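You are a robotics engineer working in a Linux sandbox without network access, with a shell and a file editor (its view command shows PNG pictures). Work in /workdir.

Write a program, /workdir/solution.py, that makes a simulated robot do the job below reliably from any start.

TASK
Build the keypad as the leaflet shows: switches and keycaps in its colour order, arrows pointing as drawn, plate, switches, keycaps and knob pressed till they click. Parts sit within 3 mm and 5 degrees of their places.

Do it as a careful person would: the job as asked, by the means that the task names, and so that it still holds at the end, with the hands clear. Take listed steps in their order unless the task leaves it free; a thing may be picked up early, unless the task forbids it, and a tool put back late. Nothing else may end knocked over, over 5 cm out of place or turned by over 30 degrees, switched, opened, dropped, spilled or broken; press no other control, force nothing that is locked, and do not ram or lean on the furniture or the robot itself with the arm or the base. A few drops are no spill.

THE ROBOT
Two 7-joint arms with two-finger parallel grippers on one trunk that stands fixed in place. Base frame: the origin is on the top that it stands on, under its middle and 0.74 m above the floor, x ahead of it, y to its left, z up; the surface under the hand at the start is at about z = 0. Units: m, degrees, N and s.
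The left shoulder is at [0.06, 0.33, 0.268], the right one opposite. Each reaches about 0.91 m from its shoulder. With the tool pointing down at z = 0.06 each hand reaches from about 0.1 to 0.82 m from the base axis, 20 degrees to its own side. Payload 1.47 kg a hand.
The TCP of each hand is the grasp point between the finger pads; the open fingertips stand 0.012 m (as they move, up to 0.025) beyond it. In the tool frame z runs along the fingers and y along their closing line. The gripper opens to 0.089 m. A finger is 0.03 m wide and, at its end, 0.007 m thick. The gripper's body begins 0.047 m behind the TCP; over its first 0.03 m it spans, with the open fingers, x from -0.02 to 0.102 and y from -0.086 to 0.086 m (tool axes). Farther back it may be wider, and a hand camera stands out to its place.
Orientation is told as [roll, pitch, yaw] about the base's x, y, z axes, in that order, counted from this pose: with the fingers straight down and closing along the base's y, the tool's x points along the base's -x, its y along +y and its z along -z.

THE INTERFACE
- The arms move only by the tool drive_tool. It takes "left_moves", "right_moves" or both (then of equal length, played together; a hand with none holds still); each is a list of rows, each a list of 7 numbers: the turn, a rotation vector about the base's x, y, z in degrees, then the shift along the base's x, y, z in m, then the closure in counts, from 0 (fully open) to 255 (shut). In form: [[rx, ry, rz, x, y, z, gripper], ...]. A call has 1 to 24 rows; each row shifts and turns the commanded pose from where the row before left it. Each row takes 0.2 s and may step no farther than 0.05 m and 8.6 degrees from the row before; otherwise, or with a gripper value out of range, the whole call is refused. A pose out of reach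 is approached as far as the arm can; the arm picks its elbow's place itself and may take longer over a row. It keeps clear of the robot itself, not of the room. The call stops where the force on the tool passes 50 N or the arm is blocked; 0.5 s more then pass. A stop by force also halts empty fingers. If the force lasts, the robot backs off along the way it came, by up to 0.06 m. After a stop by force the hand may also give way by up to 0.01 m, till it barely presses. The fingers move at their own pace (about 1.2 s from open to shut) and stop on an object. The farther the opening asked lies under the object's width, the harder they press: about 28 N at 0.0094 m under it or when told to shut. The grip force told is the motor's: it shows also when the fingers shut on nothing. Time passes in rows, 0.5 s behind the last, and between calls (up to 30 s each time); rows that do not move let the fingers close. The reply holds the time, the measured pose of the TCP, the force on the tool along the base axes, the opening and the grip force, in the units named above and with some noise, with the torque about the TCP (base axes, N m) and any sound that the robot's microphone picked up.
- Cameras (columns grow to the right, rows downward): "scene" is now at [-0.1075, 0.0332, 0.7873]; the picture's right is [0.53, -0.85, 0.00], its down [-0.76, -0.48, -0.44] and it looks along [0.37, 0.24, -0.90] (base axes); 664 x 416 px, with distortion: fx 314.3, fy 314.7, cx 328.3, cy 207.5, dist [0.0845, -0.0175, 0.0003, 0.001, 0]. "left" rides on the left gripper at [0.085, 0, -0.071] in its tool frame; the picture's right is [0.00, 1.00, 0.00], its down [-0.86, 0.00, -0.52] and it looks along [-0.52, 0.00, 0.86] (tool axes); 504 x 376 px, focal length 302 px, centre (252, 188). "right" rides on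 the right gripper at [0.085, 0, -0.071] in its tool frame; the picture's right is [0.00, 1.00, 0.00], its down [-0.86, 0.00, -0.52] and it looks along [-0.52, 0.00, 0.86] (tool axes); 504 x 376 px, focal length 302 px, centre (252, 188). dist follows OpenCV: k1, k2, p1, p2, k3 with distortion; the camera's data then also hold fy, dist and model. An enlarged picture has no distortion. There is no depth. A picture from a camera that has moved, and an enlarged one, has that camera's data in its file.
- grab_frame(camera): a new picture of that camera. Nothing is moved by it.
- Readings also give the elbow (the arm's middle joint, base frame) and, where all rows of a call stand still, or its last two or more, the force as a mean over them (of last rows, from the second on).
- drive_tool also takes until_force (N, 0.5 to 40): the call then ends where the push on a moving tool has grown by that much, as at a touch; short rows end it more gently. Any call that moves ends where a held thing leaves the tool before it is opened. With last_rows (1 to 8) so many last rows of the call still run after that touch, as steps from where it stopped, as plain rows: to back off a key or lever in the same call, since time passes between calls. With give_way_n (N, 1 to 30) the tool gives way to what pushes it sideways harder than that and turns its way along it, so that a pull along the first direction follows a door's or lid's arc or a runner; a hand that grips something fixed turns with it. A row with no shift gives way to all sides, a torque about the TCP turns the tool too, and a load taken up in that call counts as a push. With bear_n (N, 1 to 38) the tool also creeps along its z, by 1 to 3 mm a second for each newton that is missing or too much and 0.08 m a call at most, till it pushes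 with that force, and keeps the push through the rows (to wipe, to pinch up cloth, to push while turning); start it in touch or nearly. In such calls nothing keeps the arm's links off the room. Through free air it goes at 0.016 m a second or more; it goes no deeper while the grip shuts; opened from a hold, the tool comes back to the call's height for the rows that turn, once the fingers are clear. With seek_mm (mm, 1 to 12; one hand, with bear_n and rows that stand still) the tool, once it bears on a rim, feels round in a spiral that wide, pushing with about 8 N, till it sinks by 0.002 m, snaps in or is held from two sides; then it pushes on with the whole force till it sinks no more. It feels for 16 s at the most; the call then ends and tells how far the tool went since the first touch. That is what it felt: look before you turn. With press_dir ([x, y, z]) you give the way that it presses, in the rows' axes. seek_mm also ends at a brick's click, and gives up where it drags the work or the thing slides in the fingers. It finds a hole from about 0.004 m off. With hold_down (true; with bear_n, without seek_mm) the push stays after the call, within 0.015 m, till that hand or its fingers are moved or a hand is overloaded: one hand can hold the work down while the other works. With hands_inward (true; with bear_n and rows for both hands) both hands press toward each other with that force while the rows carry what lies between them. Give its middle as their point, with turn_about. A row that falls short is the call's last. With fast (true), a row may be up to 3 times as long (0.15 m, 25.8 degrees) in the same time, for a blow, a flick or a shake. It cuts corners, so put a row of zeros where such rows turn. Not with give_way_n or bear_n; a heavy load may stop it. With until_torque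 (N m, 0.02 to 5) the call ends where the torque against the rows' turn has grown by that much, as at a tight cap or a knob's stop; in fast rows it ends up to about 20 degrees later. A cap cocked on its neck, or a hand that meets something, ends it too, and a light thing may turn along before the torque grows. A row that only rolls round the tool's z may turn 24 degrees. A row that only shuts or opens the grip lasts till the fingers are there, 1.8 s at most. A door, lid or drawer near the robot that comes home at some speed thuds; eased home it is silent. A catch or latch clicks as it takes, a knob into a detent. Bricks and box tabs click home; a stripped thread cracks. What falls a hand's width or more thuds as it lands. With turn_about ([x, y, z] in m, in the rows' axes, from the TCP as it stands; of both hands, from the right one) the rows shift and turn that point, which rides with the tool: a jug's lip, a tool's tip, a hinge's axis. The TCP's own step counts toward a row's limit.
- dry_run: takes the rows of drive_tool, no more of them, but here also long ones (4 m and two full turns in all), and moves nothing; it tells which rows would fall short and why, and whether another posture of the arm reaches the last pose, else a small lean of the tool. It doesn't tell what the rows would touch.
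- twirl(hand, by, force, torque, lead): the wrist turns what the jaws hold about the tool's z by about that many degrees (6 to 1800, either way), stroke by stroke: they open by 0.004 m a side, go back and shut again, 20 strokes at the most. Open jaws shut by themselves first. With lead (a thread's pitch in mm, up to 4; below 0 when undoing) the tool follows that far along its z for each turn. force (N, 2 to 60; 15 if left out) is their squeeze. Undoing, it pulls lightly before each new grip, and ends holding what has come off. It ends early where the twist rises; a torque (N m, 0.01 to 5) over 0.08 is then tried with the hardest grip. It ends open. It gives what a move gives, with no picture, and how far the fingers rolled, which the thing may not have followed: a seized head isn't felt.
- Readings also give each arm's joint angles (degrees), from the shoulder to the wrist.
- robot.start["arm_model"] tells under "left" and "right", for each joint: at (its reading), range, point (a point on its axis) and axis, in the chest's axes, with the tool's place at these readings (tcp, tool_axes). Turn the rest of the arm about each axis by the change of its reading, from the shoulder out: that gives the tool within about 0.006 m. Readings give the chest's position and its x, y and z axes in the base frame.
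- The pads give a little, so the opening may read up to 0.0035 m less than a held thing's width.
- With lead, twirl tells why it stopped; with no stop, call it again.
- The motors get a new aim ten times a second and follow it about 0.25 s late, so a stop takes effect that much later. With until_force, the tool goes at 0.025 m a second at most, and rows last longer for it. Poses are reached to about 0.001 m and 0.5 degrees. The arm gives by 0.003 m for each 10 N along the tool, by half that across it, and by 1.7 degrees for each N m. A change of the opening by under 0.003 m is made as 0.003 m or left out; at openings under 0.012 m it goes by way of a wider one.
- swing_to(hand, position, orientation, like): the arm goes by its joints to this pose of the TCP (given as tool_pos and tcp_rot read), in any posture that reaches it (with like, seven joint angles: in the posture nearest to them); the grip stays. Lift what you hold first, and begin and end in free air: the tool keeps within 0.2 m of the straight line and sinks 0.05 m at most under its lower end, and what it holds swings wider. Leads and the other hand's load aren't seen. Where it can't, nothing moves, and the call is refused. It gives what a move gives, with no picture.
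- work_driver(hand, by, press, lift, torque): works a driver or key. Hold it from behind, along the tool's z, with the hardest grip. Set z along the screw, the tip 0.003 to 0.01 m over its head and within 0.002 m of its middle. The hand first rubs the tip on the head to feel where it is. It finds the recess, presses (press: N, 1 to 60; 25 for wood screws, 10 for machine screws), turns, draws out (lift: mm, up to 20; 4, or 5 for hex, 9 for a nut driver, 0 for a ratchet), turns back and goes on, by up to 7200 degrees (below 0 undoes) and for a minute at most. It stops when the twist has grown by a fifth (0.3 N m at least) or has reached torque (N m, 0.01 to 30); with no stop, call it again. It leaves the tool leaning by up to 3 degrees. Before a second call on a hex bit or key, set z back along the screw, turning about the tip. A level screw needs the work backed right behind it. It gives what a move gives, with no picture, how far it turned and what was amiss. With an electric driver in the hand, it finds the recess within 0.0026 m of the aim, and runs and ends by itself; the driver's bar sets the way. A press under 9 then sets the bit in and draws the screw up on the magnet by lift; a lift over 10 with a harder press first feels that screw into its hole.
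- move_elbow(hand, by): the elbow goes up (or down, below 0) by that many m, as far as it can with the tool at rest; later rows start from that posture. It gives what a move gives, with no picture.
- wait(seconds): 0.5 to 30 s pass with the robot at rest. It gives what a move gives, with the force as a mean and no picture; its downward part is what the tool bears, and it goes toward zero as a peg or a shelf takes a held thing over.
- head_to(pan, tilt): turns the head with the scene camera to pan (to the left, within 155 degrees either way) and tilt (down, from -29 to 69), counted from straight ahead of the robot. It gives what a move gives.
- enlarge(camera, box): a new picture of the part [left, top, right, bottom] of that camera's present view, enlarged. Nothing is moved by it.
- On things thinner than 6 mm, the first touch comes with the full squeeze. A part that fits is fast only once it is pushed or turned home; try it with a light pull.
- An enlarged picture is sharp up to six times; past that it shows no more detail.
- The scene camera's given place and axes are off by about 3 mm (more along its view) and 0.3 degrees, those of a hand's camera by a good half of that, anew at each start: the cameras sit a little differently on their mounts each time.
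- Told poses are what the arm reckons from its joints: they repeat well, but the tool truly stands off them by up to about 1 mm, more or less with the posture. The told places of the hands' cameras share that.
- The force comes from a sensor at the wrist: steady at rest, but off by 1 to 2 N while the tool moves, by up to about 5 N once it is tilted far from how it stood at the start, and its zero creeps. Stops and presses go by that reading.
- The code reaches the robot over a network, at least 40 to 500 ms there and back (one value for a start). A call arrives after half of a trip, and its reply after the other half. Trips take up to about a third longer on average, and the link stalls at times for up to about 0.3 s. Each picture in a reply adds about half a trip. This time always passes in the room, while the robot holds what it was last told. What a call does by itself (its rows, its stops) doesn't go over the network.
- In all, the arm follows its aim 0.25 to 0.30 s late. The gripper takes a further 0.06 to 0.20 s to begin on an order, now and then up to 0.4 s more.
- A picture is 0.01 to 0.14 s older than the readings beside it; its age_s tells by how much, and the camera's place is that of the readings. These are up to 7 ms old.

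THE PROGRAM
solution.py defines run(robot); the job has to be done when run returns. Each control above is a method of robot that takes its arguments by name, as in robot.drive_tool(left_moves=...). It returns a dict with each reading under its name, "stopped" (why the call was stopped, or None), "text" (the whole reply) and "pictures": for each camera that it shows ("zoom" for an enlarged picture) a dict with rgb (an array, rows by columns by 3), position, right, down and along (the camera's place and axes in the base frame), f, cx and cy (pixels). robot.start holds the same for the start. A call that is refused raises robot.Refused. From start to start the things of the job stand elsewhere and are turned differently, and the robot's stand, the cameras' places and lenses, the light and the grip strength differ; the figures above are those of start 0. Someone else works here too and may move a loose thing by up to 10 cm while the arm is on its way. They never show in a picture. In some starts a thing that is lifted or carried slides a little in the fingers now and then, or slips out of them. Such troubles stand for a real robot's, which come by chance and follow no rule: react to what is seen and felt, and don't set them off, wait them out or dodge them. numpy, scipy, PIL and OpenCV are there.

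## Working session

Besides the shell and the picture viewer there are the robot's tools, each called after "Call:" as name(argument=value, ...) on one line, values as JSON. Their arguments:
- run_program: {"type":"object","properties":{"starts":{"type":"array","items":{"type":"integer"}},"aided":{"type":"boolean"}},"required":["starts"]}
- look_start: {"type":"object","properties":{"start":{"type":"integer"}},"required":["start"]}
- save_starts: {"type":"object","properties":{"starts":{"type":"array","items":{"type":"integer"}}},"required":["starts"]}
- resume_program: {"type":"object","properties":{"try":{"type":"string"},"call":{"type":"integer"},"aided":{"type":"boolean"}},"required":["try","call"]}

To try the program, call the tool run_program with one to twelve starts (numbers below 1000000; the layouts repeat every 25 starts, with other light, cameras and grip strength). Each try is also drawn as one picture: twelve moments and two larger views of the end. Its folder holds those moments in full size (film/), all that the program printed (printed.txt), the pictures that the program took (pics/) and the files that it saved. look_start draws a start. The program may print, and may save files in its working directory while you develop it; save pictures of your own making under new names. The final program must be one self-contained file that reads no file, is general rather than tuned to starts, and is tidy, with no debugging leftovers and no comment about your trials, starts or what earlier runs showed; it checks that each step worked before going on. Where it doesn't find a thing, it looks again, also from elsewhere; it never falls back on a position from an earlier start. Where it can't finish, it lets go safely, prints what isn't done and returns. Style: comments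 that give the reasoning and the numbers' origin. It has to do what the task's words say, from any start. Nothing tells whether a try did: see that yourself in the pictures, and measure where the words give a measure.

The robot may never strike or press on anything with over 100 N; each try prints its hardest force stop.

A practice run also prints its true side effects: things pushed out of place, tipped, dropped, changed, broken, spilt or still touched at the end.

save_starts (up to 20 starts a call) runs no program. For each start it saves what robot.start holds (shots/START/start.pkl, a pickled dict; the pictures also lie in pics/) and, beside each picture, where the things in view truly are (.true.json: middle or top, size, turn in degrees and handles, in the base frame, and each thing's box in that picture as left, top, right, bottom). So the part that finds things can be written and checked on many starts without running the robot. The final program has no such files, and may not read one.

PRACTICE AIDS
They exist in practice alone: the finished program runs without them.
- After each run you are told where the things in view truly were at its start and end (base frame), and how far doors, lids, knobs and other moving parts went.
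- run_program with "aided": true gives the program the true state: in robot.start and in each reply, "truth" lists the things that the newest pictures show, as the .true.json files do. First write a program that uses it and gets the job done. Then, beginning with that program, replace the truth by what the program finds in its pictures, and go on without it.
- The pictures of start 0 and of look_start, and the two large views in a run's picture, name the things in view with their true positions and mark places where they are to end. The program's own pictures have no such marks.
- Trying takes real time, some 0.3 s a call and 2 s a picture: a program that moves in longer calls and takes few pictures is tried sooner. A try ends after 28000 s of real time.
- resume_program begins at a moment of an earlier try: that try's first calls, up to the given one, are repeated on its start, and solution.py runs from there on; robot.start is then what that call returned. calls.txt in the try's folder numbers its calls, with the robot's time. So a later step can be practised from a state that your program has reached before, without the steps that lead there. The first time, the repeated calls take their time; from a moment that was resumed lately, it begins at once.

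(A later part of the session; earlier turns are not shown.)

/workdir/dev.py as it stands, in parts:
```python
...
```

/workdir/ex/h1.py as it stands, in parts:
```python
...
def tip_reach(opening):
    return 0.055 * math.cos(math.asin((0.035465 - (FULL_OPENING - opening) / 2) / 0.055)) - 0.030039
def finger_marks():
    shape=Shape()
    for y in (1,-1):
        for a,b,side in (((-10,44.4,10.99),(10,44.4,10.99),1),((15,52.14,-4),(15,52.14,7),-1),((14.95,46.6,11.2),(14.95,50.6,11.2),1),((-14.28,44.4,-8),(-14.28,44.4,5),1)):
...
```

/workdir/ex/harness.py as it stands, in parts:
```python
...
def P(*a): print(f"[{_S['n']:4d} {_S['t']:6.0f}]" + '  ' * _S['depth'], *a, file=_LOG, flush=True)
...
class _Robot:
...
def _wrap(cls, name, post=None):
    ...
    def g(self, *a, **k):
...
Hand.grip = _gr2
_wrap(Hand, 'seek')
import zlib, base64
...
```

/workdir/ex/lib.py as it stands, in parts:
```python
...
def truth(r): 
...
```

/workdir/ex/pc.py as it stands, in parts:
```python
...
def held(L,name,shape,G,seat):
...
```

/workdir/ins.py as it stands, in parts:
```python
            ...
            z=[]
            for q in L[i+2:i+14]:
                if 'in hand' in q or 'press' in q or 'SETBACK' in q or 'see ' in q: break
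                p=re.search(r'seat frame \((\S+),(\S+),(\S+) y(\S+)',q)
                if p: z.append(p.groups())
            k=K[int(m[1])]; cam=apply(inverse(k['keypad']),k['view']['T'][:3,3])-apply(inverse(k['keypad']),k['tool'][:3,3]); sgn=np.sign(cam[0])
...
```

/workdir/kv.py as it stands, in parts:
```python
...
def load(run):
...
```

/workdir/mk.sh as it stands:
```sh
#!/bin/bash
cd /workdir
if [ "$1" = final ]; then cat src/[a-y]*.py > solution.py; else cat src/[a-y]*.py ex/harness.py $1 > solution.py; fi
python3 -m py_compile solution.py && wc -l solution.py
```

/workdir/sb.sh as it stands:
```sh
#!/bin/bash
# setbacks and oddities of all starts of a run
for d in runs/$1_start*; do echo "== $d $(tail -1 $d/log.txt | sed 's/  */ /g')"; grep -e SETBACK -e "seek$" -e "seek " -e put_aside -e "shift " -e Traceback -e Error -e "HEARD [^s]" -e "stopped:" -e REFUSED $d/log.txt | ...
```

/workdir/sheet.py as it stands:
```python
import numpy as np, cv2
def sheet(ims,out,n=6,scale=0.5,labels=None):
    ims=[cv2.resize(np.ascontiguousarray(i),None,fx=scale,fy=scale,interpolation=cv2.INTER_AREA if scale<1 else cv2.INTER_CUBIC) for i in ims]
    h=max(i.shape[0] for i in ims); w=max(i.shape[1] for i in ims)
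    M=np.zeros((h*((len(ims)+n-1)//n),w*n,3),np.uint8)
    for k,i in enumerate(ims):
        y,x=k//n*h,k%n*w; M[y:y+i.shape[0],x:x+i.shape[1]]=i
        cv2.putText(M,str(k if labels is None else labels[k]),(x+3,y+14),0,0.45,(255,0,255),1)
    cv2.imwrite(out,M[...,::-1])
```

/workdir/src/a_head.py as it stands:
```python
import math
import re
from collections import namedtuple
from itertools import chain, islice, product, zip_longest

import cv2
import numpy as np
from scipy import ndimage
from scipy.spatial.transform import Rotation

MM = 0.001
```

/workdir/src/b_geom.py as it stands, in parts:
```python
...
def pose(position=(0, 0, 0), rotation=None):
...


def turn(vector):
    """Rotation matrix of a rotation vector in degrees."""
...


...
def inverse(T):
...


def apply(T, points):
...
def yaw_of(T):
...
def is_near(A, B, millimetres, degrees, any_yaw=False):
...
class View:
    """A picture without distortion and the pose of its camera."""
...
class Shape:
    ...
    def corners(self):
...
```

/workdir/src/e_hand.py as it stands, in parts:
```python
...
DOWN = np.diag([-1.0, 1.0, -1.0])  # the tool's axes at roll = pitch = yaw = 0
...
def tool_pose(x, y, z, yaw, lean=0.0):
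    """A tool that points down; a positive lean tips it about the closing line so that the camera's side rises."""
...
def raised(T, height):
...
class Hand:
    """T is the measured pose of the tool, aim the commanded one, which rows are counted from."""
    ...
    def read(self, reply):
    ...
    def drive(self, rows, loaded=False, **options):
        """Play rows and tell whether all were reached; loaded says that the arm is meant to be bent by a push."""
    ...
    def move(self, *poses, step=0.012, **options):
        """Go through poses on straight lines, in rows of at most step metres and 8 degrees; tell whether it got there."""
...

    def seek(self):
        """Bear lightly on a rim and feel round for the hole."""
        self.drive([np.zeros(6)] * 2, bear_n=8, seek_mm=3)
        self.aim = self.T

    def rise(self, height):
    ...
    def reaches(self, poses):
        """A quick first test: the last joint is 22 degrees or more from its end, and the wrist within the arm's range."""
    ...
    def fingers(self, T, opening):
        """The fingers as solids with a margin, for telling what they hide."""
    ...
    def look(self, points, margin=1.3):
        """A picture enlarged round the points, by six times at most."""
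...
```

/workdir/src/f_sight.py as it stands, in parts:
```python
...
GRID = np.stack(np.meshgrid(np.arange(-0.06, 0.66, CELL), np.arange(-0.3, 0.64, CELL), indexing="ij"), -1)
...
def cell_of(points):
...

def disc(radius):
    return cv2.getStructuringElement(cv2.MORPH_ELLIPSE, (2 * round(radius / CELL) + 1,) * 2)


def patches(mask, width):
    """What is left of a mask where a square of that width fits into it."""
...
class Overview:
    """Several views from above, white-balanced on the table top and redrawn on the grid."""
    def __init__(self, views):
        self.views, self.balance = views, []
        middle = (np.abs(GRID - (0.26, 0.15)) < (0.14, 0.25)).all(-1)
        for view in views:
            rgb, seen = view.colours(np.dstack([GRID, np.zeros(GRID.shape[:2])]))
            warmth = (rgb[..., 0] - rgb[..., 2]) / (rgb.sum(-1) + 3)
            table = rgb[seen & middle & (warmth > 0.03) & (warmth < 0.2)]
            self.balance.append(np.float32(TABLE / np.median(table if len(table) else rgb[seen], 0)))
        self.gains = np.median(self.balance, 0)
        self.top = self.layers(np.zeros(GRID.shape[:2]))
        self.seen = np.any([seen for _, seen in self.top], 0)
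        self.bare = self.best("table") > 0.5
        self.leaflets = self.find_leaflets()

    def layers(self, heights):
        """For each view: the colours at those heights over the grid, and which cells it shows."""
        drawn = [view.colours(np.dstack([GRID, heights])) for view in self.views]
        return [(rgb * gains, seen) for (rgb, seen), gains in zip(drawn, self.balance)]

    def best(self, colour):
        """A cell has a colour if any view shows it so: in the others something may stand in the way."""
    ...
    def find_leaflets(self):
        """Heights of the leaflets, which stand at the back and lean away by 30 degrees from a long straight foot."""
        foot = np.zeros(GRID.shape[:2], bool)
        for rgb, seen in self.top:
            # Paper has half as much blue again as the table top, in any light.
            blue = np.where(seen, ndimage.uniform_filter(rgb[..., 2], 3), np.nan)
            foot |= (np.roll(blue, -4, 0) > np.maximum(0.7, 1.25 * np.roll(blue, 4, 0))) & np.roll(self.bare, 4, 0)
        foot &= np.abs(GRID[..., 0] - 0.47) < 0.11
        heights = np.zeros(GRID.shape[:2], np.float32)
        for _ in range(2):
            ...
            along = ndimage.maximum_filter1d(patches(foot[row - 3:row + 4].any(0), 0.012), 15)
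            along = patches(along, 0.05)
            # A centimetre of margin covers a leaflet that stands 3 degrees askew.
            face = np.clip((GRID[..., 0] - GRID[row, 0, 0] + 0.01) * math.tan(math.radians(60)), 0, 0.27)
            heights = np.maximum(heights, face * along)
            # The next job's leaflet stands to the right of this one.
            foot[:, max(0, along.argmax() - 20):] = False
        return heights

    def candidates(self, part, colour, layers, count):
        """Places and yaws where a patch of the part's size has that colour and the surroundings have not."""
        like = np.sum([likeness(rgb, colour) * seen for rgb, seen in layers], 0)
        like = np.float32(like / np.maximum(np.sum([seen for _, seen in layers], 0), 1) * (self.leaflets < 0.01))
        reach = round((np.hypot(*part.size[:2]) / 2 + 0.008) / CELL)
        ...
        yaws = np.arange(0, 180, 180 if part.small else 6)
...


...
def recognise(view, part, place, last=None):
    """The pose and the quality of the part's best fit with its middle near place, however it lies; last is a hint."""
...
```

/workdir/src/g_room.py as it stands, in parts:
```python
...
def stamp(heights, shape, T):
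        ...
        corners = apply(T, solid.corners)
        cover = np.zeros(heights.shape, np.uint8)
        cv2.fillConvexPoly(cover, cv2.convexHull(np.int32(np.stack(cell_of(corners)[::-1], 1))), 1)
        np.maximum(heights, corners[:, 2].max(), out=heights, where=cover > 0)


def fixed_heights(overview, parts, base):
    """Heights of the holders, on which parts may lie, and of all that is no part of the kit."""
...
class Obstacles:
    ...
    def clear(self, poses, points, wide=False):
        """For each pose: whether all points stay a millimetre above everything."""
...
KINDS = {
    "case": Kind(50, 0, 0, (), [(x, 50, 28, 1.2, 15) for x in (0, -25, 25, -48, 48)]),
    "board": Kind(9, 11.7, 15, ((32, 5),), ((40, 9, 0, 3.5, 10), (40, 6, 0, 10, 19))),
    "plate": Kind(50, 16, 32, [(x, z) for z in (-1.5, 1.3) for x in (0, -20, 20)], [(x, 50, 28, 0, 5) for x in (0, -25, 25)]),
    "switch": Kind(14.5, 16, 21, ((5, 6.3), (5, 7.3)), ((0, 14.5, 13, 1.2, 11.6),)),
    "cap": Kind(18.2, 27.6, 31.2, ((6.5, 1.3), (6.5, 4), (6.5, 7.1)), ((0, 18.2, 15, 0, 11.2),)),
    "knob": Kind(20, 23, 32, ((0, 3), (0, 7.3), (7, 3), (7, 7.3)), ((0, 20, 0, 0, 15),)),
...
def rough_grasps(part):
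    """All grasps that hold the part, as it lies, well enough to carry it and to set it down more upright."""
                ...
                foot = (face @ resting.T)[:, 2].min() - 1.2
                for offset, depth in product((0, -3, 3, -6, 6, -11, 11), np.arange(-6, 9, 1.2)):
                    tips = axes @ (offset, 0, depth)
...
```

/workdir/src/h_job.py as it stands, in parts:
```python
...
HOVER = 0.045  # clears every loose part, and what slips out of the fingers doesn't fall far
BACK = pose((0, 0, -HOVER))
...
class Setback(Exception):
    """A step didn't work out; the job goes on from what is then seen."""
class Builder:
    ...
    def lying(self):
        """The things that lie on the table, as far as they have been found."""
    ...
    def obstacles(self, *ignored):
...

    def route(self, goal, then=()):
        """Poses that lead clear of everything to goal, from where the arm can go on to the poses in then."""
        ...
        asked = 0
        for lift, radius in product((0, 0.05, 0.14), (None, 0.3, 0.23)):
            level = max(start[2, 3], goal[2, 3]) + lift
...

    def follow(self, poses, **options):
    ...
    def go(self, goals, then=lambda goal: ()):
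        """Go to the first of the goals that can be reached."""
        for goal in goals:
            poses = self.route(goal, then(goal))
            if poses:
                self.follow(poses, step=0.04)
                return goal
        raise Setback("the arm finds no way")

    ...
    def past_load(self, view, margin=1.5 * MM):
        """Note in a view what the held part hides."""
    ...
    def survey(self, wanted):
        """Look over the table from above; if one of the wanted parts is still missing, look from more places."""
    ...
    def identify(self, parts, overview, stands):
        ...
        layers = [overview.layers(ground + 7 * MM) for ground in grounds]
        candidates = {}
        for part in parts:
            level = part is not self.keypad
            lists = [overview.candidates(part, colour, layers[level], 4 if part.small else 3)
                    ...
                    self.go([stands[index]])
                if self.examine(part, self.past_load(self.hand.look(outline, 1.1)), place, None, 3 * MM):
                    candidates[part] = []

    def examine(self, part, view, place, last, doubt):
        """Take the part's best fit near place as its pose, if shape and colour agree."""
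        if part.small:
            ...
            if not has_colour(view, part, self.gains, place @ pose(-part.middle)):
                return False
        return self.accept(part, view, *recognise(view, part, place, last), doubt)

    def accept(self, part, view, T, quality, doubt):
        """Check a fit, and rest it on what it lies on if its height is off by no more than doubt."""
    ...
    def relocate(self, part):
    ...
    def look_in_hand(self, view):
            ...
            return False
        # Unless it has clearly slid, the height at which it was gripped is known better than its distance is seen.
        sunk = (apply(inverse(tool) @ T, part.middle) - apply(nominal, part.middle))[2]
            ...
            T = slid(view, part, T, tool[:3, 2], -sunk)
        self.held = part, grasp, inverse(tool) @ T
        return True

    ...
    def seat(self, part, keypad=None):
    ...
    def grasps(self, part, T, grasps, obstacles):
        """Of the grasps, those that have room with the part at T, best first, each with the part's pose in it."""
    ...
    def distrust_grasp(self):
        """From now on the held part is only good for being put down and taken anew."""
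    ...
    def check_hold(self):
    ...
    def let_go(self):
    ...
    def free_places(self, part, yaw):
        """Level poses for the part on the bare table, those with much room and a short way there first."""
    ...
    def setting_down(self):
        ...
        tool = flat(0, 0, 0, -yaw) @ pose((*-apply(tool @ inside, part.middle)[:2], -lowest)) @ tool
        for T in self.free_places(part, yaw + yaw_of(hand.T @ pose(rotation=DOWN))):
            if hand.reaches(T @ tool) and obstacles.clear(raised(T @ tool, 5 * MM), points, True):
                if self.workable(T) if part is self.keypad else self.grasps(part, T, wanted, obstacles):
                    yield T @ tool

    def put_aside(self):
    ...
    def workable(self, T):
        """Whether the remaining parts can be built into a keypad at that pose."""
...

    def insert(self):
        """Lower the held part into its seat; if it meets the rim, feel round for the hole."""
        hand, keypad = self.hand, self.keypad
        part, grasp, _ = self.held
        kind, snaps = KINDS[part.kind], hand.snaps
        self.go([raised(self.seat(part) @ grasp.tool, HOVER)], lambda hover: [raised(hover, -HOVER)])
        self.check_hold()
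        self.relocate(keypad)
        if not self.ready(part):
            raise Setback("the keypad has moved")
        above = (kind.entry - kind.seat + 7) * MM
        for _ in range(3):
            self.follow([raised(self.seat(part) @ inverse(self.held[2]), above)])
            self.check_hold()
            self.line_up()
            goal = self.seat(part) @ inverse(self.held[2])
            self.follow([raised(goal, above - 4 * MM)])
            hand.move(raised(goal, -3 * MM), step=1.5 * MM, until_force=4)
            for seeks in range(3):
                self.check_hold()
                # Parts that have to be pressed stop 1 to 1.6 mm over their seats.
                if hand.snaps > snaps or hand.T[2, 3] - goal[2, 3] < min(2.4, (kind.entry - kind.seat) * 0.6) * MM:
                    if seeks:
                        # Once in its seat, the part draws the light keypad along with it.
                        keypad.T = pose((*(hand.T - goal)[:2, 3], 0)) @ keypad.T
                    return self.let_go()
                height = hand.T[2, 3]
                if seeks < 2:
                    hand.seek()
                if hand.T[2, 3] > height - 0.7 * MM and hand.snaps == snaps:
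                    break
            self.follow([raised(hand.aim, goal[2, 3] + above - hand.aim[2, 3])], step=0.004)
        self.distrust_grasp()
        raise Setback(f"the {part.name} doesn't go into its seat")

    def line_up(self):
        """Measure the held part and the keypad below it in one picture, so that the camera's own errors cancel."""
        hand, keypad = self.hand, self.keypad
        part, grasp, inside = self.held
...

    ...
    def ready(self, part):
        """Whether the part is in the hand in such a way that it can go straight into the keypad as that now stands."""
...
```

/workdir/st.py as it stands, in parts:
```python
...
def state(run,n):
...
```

View /workdir/v.png

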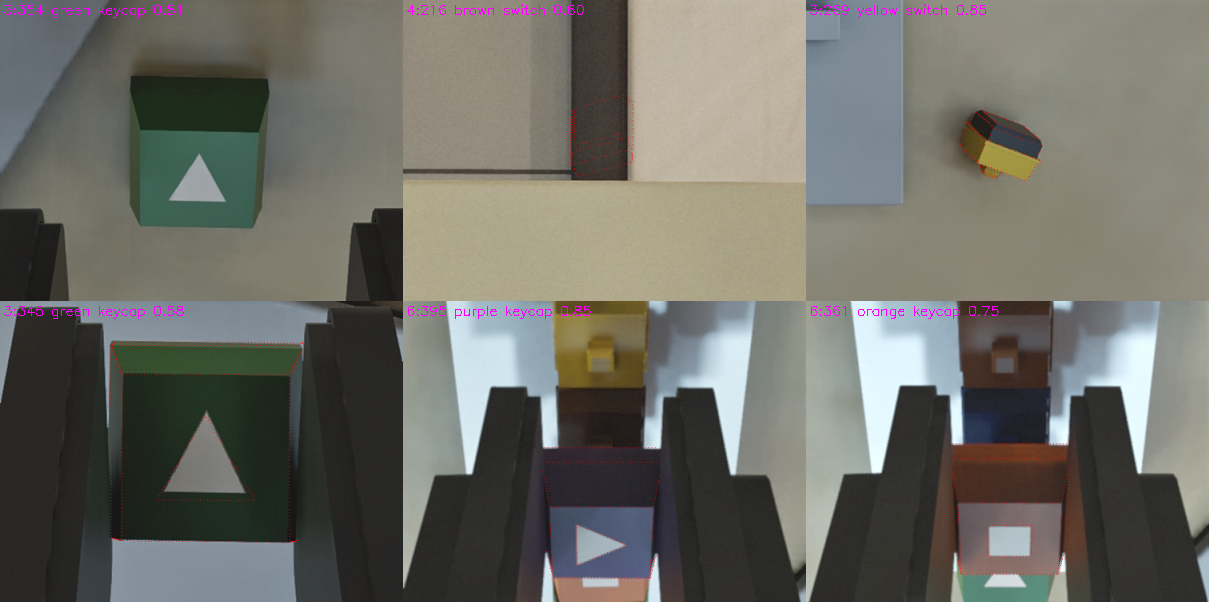

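```bash
cd /workdir && python3 - <<'E'
p='src/f_sight.py'; s=open(p).read()
s=s.replace("""            along = patches(along, 0.05)
            # A centimetre of margin covers a leaflet that stands 3 degrees askew.
            face = np.clip((GRID[..., 0] - GRID[row, 0, 0] + 0.01) * math.tan(math.radians(60)), 0, 0.27)
            heights = np.maximum(heights, face * along)
""","""            along = patches(along, 0.05)
            edge = GRID[foot & along & (np.abs(GRID[..., 0] - GRID[row, 0, 0]) < 0.018)]
            if len(edge) < 100:
                break
            near = np.ones(len(edge), bool)
            for width in (0.012, 0.008, 0.007):
                line = np.polyfit(edge[near, 1], edge[near, 0], 1)
                near = np.abs(edge[:, 0] - np.polyval(line, edge[:, 1])) < width
            behind = GRID[..., 0] - np.polyval(line, GRID[..., 1]) + 2 * MM
            heights = np.maximum(heights, np.clip(behind * math.tan(math.radians(60)), 0, 0.27) * along)
""")
s=s.replace("""        self.leaflets = self.find_leaflets()
""","""        self.leaflets = self.find_leaflets()
        # The table is convex, so the outline of its bare part takes in whatever stands on it.
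        labels, _ = ndimage.label(patches(self.bare, 0.01))
        largest = np.argwhere(labels == np.bincount(labels.ravel(), labels.ravel() > 0).argmax())
        self.table = covered_by(largest) & (self.leaflets < 0.02)
""")
s=s.replace("""def disc(radius):""","""def covered_by(cells):
    \"\"\"The mask of the convex outline of these cells.\"\"\"
    mask = np.zeros(GRID.shape[:2], np.uint8)
    return cv2.fillConvexPoly(mask, cv2.convexHull(np.int32(cells[:, ::-1])), 1) > 0


def disc(radius):""")
s=s.replace("* (self.leaflets < 0.01))","* self.table)")
open(p,'w').write(s)
p='src/g_room.py'; s=open(p).read()
s=s.replace("""        cover = np.zeros(heights.shape, np.uint8)
        cv2.fillConvexPoly(cover, cv2.convexHull(np.int32(np.stack(cell_of(corners)[::-1], 1))), 1)
        np.maximum(heights, corners[:, 2].max(), out=heights, where=cover > 0)
""","""        np.maximum(heights, corners[:, 2].max(), out=heights, where=covered_by(np.stack(cell_of(corners), 1)))
""")
s=s.replace("product((0, -3, 3, -6, 6, -11, 11),","product((0, -3, 3, -6, 6, -10, 10, -14, 14),")
s=s.replace("((6.5, 1.3), (6.5, 4), (6.5, 7.1))","((6.5, 1.3), (6.5, 4))")
open(p,'w').write(s)
E
cat > t14.py <<'E'
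from dev import *
ims=[]
for s in range(12):
    d=pickle.load(open(f'runs/021_start{s}/survey.pkl','rb'))
    if s==0: print(type(d), d.keys() if isinstance(d,dict) else [type(x) for x in d])
    break
E
python3 t14.py; grep -l survey.pkl t*.py; sed -n 1,12p t9.py
```

```text
<class 'dict'> dict_keys(['start', 'views'])
t1.py
t14.py
t2.py
t3.py
t5.py
t6.py
from dev import *
import time
parts={p.name:p for p in kit()}
p=parts['yellow switch']
for tilt in ((0,0,0),(0,29,0),(90,0,0),(180,0,0)):
    p.T=pose((0.3,0.2,0.01),turn(tilt))
    t=time.time(); g=rough_grasps(p); t=time.time()-t
    g.sort(key=lambda g:g.cost)
    for G in g[:1]+g[40:41]:
        goal=p.T@G.tool; inside=inverse(G.tool)
        lean=np.clip(math.degrees(math.atan2(inside[0, 2], -inside[2, 2])), *LEANS)
        print(tilt,len(g),round(t,2),round(G.cost,1),'tool tilt',round(tilt_of(goal),1),goal[2,2].round(2),'lean',lean,'after',np.degrees(np.arccos((tool_pose(0,0,0,0,lean)@inside)[2,2])).round(1))
```

```bash
cd /workdir && cat > t14.py <<'E'
from dev import *
ims=[]
for s in range(12):
    d=pickle.load(open(f'runs/021_start{s}/survey.pkl','rb'))
    if s==0: print(d['views'][0].keys())
    views=[]; truth={}
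    for v in d['views']:
        pic=v.get('pic') or v.get('picture')
        w=View(pic); h=Hand.__new__(Hand)
        w.blockers=h.fingers(v['tool'] if 'tool' in v else v['T'],0.0888); views.append(w)
        for t in v.get('truth',[]):
            if t['name']!='leaflet' or t['middle'][1]>-0.1: truth[t['name']]=t
    o=Overview(views); t=truth['leaflet']
    out=[]
    for dy in (-0.12,0.12):
        y=t['middle'][1]+dy; j=cell_of(np.array([0,y]))[1]; i=np.argmax(o.leaflets[:,j]>0.01); x=GRID[i,j,0]-o.leaflets[i,j]/math.tan(math.radians(60))+0.002
        out.append(x)
    print(s,round((t['middle'][0]-np.mean(out))*1000,1),round(-90-math.degrees((out[1]-out[0])/0.24),1),t.get('turn'))
    rgb=np.clip(o.top[1][0]*o.top[1][1][...,None]+o.top[0][0]*(o.top[0][1]&~o.top[1][1])[...,None]+o.top[2][0]*(o.top[2][1]&~o.top[0][1]&~o.top[1][1])[...,None],0,2)*127
    rgb[~o.table]*=[1,.4,.4]; ims.append(cv2.resize(np.uint8(rgb[::-1,::-1,::-1]),None,fx=.5,fy=.5,interpolation=cv2.INTER_AREA))
cv2.imwrite('v.png',np.vstack([np.hstack(ims[i:i+4]) for i in range(0,12,4)]))
E
python3 t14.py 2>&1 | tail -15; sed -n 1,14p t6.py
```

```text
dict_keys(['pic', 'T', 'mount', 'truth', 'zooms'])
Traceback (most recent call last):
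  File "/workdir/t14.py", line 12, in <module>
    if t['name']!='leaflet' or t['middle'][1]>-0.1: truth[t['name']]=t
                               ~^^^^^^^^^^
KeyError: 'middle'
from dev import *
import time,sys
NAMES={'case':'keypad case','board':'keypad board','plate':'switch plate','knob':'volume knob'}
def tname(p): return NAMES.get(p.name,p.name.replace('switch','key switch'))
def load(s):
    d=pickle.load(open(f'runs/021_start{s}/survey.pkl','rb')); V=[];tr={}
    for v in d['views']:
        w=View(v['pic'],v['T']@v['mount']); w.blockers=Hand.fingers(None,v['T'],.0888); V.append(w)
        tr.update({t['name']:t for t in v['truth']})
    return d,V,tr
if __name__=='__main__':
  ims=[]
  for s in range(12):
    d,V,tr=load(s); t0=time.time(); O=Overview(V); out=[]
```

```bash
cd /workdir && cat > t14.py <<'E'
from t6 import *
ims=[]
for s in range(12):
    d,V,tr=load(s)
    t=[t for v in d['views'] for t in v['truth'] if t['name']=='leaflet']
    if s==0: print(t[0])
    key=[k for k in t[0] if 'mid' in k or 'cent' in k][0]; t=max(t,key=lambda t:t[key][1])
    o=Overview(V); out=[]
    for dy in (-0.12,0.12):
        y=t[key][1]+dy; j=cell_of(np.array([0,y]))[1]; i=np.argmax(o.leaflets[:,j]>0.01); x=GRID[i,j,0]-o.leaflets[i,j]/math.tan(math.radians(60))+0.002
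        out.append(x)
    print(s,round((t[key][0]-np.mean(out))*1000,1),round(-90-math.degrees((out[1]-out[0])/0.24),1),[t[k] for k in t if 'turn' in k])
    rgb=np.clip(o.top[1][0]*o.top[1][1][...,None]+o.top[0][0]*(o.top[0][1]&~o.top[1][1])[...,None]+o.top[2][0]*(o.top[2][1]&~o.top[0][1]&~o.top[1][1])[...,None],0,2)*127
    rgb[~o.table]*=[1,.4,.4]; ims.append(cv2.resize(np.uint8(rgb[::-1,::-1,::-1]),None,fx=.5,fy=.5,interpolation=cv2.INTER_AREA))
cv2.imwrite('v.png',np.vstack([np.hstack(ims[i:i+4]) for i in range(0,12,4)]))
E
python3 t14.py 2>&1 | tail -15
```

```text
{'name': 'leaflet', 'centre': [0.555, 0.22, 0.133], 'size': [0.42, 0.193, 0.265], 'yaw': -89.0, 'tilt': 0, 'foot_top_z': [0.0, 0.265]}
0 96.0 -90.3 []
1 94.2 -90.2 []
2 95.1 -90.0 []
3 96.0 -90.4 []
4 94.2 -90.7 []
5 94.4 -89.5 []
6 95.5 -88.1 []
7 93.5 -89.2 []
8 95.9 -90.3 []
9 92.4 -91.5 []
10 93.5 -92.2 []
11 93.5 -88.8 []
```

View /workdir/v.png

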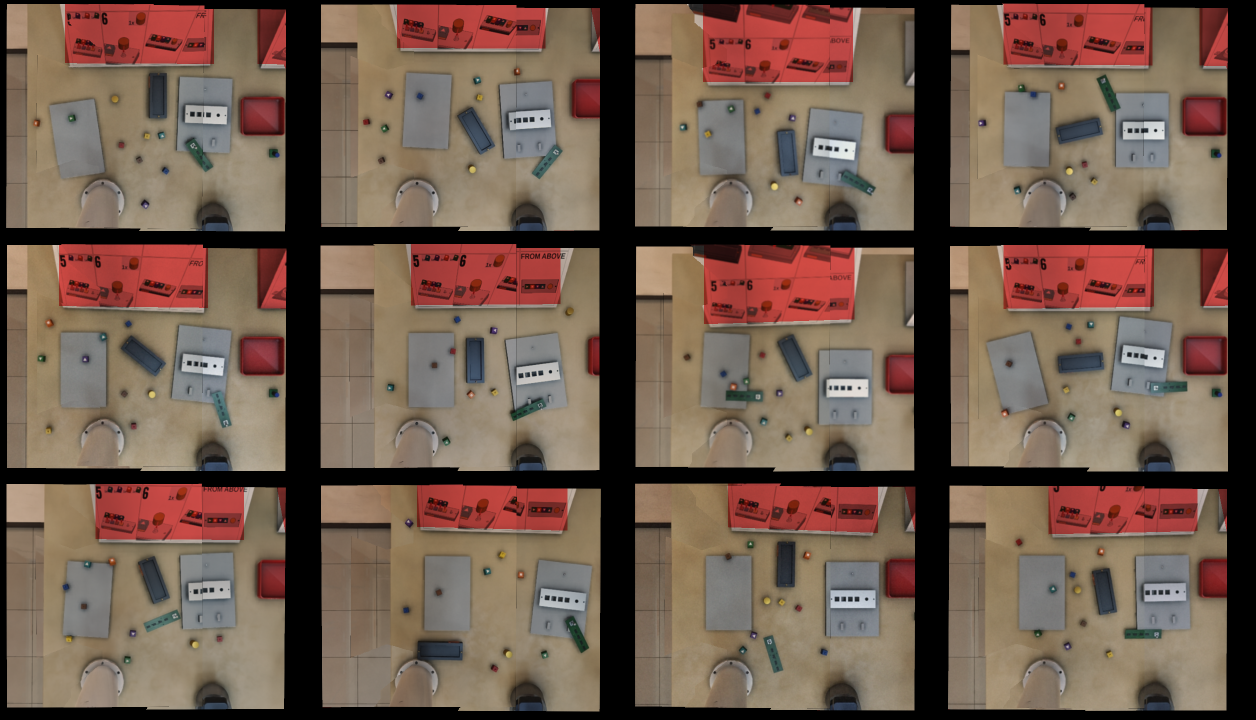

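```bash
cd /workdir && python3 - <<'E'
p='src/f_sight.py'; s=open(p).read()
a=s.index("        # The table is convex"); b=s.index("\n    def layers(")
s=s[:a]+s[b:]
a=s.index("def covered_by"); b=s.index("def disc(")
s=s[:a]+s[b:]
s=s.replace("* self.table)","* (self.leaflets < 0.02))")
s=s.replace("""            behind = GRID[..., 0] - np.polyval(line, GRID[..., 1]) + 2 * MM
""","""            # The lower edge stands a little off the table, so the paper seems to begin up to 4 mm too far back.
            behind = GRID[..., 0] - np.polyval(line, GRID[..., 1]) + 4 * MM
""")
open(p,'w').write(s)
p='src/g_room.py'; s=open(p).read()
s=s.replace("""        np.maximum(heights, corners[:, 2].max(), out=heights, where=covered_by(np.stack(cell_of(corners), 1)))
""","""        cover = np.zeros(heights.shape, np.uint8)
        cv2.fillConvexPoly(cover, cv2.convexHull(np.int32(np.stack(cell_of(corners)[::-1], 1))), 1)
        np.maximum(heights, corners[:, 2].max(), out=heights, where=cover > 0)
""")
open(p,'w').write(s)

p='src/a_head.py'; s=open(p).read()
s=s.replace("product, zip_longest","product, tee, zip_longest")
open(p,'w').write(s)

p='src/h_job.py'; s=open(p).read()
# routes: low ones first
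s=s.replace("def route(self, goal, then=()):","def route(self, goal, then=(), lifts=(0, 0.05, 0.14)):")
s=s.replace("product((0, 0.05, 0.14), (None, 0.3, 0.23))","product(lifts, (None, 0.3, 0.23))")
s=s.replace('''        """Go to the first of the goals that can be reached."""
        for goal in goals:
            poses = self.route(goal, then(goal))
            if poses:
                self.follow(poses, step=0.04)
                return goal
''','''        """Go to the first of the goals that can be reached, on a low way if there is one."""
        for lifts, choice in zip(((0, 0.05), (0.14,)), tee(goals)):
            for goal in choice:
                poses = self.route(goal, then(goal), lifts)
                if poses:
                    self.follow(poses, step=0.04)
                    return goal
''')
# put-down places: spread out
s=s.replace('''        for T in self.free_places(part, yaw + yaw_of(hand.T @ pose(rotation=DOWN))):
            if hand.reaches(T @ tool) and obstacles.clear(raised(T @ tool, 5 * MM), points, True):
                if self.workable(T) if part is self.keypad else self.grasps(part, T, wanted, obstacles):
                    yield T @ tool
''','''        offered = []
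        for T in self.free_places(part, yaw + yaw_of(hand.T @ pose(rotation=DOWN))):
            if any(is_near(T, other, 30, 100) for other in offered):
                continue
            if hand.reaches(T @ tool) and obstacles.clear(raised(T @ tool, 5 * MM), points, True):
                if self.workable(T) if part is self.keypad else self.grasps(part, T, wanted, obstacles):
                    offered.append(T)
                    yield T @ tool
''')
# identify: best of the candidates
s=s.replace('''        candidates = {}
        for part in parts:
            level =''','''        candidates, best = {}, {}
        for part in parts:
            level =''')
s=s.replace('''                if self.examine(part, self.past_load(self.hand.look(outline, 1.1)), place, None, 3 * MM):
                    candidates[part] = []
''','''                view = self.past_load(self.hand.look(outline, 1.1))
                best[part] = max(best.get(part, 0), self.examine(part, view, place, None, 3 * MM, best.get(part, 0)))
                # A middling fit may be a stripe or a shadow of that colour, so the other candidates get their turn.
                if best[part] > 0.76:
                    candidates[part] = []
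''')
s=s.replace('''    def examine(self, part, view, place, last, doubt):
        """Take the part's best fit near place as its pose, if shape and colour agree."""''','''    def examine(self, part, view, place, last, doubt, rival=0):
        """Take the part's best fit near place as its pose if it beats the rival's quality; returns its own, else 0."""''')
s=s.replace('''                return False
        return self.accept(part, view, *recognise(view, part, place, last), doubt)
''','''                return 0
        T, quality = recognise(view, part, place, last)
        return quality if quality > rival and self.accept(part, view, T, quality, doubt) else 0
''')
# in-hand estimate
a=s.index("        # Unless it has clearly slid"); b=s.index("        self.held = part, grasp, inverse(tool) @ T")
s=s[:a]+'''        # The picture tells the direction to the part well, but its distance only to 0.7 mm. That is weighed against
        # where it was gripped: to 0.45 mm across the pads and, since parts slide downward, to 1.2 mm along them.
        sight = apply(T, part.middle) - view.eye
        sight /= np.linalg.norm(sight)
        spread = np.array([0.45, 1, 1.2])
        offset = (apply(inverse(tool) @ T, part.middle) - apply(nominal, part.middle)) / spread
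        along = sight @ tool[:3, :3] / spread
        T = pose(-sight * np.clip(offset @ along / (along @ along + 0.7 ** -2), -2.5 * MM, 2.5 * MM)) @ T
'''+s[b:]
open(p,'w').write(s)
E
python3 t13.py | tail -8
```

```text
[-0.45  0.05 -0.89] [ 0.89 -0.09] [array([  0.52 , 185.839]), 75, 2, 2, 0, 0]
[ 0.  0. -1.] [-0.99  0.11] [array([0.397, 7.661]), 0, 1, 1, 1, 1]
[-0.17  0.02 -0.98] [-0.98  0.1 ] [array([0.444, 6.845]), 0, 2, 2, 2, 2]
[-0.32  0.03 -0.95] [-0.94  0.1 ] [array([0.485, 6.261]), 0, 3, 3, 3, 0]
[-0.45  0.05 -0.89] [-0.89  0.09] [array([0.52 , 5.839]), 0, 2, 2, 2, 0]
[-0.58  0.06 -0.81] [-0.8   0.09] [array([0.557, 5.456]), 0, 2, 0, 0, 0]
[-0.7   0.07 -0.71] [-0.7   0.07] [array([0.589, 5.155]), 0, 2, 0, 0, 0]
0
```

```bash
cd /workdir && cat > t15.py <<'E'
from st import *
from t6 import load
import sys
rng=np.random.default_rng(0)
b=state('036_start0',432); d,V,tr=load(0); o=Overview(V)
b.holders,b.fixed=fixed_heights(o,b.lying(),b.hand.base); b.fixed[b.fixed==np.float32(0.03)]=0
b.hand.aim=tool_pose(.3,.2,.15,150)
RESTS={'cap':[(0,0,0),(180,0,0),(102,0,0)],'switch':[(0,0,0),(99,0,0),(150,0,0)],'knob':[(0,0,0),(180,0,0),(90,0,0)]}
def rest(p,rot,yaw):
    T=pose(rotation=turn((0,0,yaw))@turn(rot)); c=apply(T,p.shape.corners()); return pose((*-c[:,:2].mean(0),-c[:,2].min()))@T
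K=b.keypad.T
for name in ('green keycap','red switch','knob'):
  p=b.P[name]; keep=p.T; built=b.built; b.built=[q for q in built if q is not p]
  for rot in RESTS[p.kind]:
    res={}
    for zone in ('leaflet','base','keypad','mast'):
        ok=0; N=8
        for k in range(N):
            T=rest(p,rot,rng.uniform(0,360)); c=apply(T,p.shape.corners())[:,:2]
            if zone=='leaflet': n=np.array([-1,0.]); a=np.array([0.458,rng.uniform(.05,.38)])
            if zone=='base': ang=np.radians(rng.uniform(-110,-20)); n=np.array([np.cos(ang),np.sin(ang)]); a=b.hand.base+.063*n
            if zone=='mast': ang=np.radians(rng.uniform(-20,100)); n=np.array([np.cos(ang),np.sin(ang)]); a=.05*n
            if zone=='keypad': sg=rng.choice([-1,1]); n=K[:2,1]*sg; a=apply(K,[rng.uniform(-.05,.05),sg*.025,0])[:2]
            p.T=pose((*(a+n*(0.001-(c@n).min())),0))@T
            ob=b.obstacles(p); gs=b.grasps(p,p.T,rough_grasps(p),ob)
            ok+=any(b.route(U@g.tool@BACK) for g,U in gs[:3])
        res[zone]=f'{ok}/{N}'
    print(name,rot,res,flush=True)
  p.T=keep; b.built=built
E
time python3 t15.py
```

```text
green keycap (0, 0, 0) {'leaflet': '8/8', 'base': '3/8', 'keypad': '8/8', 'mast': '0/8'}
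green keycap (180, 0, 0) {'leaflet': '7/8', 'base': '0/8', 'keypad': '8/8', 'mast': '0/8'}
green keycap (102, 0, 0) {'leaflet': '3/8', 'base': '6/8', 'keypad': '7/8', 'mast': '0/8'}
red switch (0, 0, 0) {'leaflet': '6/8', 'base': '0/8', 'keypad': '7/8', 'mast': '0/8'}
red switch (99, 0, 0) {'leaflet': '5/8', 'base': '2/8', 'keypad': '4/8', 'mast': '0/8'}
red switch (150, 0, 0) {'leaflet': '5/8', 'base': '7/8', 'keypad': '3/8', 'mast': '1/8'}
knob (0, 0, 0) {'leaflet': '6/8', 'base': '8/8', 'keypad': '8/8', 'mast': '0/8'}
knob (180, 0, 0) {'leaflet': '6/8', 'base': '7/8', 'keypad': '8/8', 'mast': '0/8'}
knob (90, 0, 0) {'leaflet': '4/8', 'base': '0/8', 'keypad': '1/8', 'mast': '0/8'}
real	1m40.311s
user	1m39.881s
sys	0m0.467s
```

```bash
cd /workdir && python3 - <<'E'
p='src/e_hand.py'; s=open(p).read()
s=s.replace('''    def seek(self):
        """Bear lightly on a rim and feel round for the hole."""
        self.drive([np.zeros(6)] * 2, bear_n=8, seek_mm=3)
        self.aim = self.T
''','''    def wiggle(self, degrees):
        """Bear lightly on what is held and turn it to and fro, so that its chamfer draws it in."""
        self.drive([np.r_[0, 0, sign * degrees, 0, 0, 0] for sign in (1, -1, -1, 1) * 2], bear_n=9)
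        self.aim = self.T

    def seek(self):
        """Bear lightly on a rim and feel round for the hole; tell whether the tool sank."""
        height = self.T[2, 3]
        self.drive([np.zeros(6)] * 2, bear_n=8, seek_mm=3)
        self.aim = self.T
        return self.T[2, 3] < height - 0.7 * MM
''')
open(p,'w').write(s)
p='src/h_job.py'; s=open(p).read()
a=s.index("    def insert(self):"); b=s.index("    def line_up(self):")
s=s[:a]+'''    def insert(self):
        """Lower the held part into its seat; if it meets the rim, work it in."""
        hand, keypad = self.hand, self.keypad
        part, grasp, _ = self.held
        kind, snaps = KINDS[part.kind], hand.snaps
        lead = (kind.entry - kind.seat) * MM

        def seated():
            # Parts that have to be pressed stop 1 to 1.6 mm over their seats.
            self.check_hold()
            return hand.snaps > snaps or hand.T[2, 3] - goal[2, 3] < min(2.4 * MM, 0.6 * lead)

        for _ in range(2):
            self.go([raised(self.seat(part) @ grasp.tool, HOVER)], lambda hover: [raised(hover, -HOVER)])
            self.check_hold()
            self.relocate(keypad)
            if not self.ready(part):
                raise Setback("the keypad has moved")
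            self.follow([raised(self.seat(part) @ inverse(self.held[2]), lead + 7 * MM)])
            self.check_hold()
            self.line_up()
            goal = self.seat(part) @ inverse(self.held[2])
            self.follow([raised(goal, lead + 3.5 * MM)])
            hand.move(raised(goal, -3 * MM), step=1.5 * MM, until_force=4)
            if not seated():
                hand.wiggle(1.5 if part.small else 0.4)
            for _ in range(2):
                if seated() or not hand.seek():
                    break
            # Once it has entered, the part draws the light keypad along with it.
            keypad.T = pose((*(hand.T - goal)[:2, 3], 0)) @ keypad.T
            if seated():
                return self.let_go()
            self.follow([raised(hand.aim, 0.02)], step=0.004)
        self.distrust_grasp()
        raise Setback(f"the {part.name} doesn't go into its seat")

'''+s[b:]
open(p,'w').write(s)
p='ex/harness.py'; s=open(p).read()
s=s.replace("_wrap(Hand, 'seek')","_wrap(Hand, 'seek'); _wrap(Hand, 'wiggle')")
open(p,'w').write(s)
E
sed -i 's/-e "seek\$"/-e "wiggle" -e "seek$"/' sb.sh; sed -i "s/for q in L\[i+2:i+14\]/for q in L[i+2:i+24]/; s/if p: z.append(p.groups())/if p and (not z or z[-1]!=p.groups()): z.append(p.groups())/" ins.py; ./mk.sh
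```

```text
1753 solution.py
```

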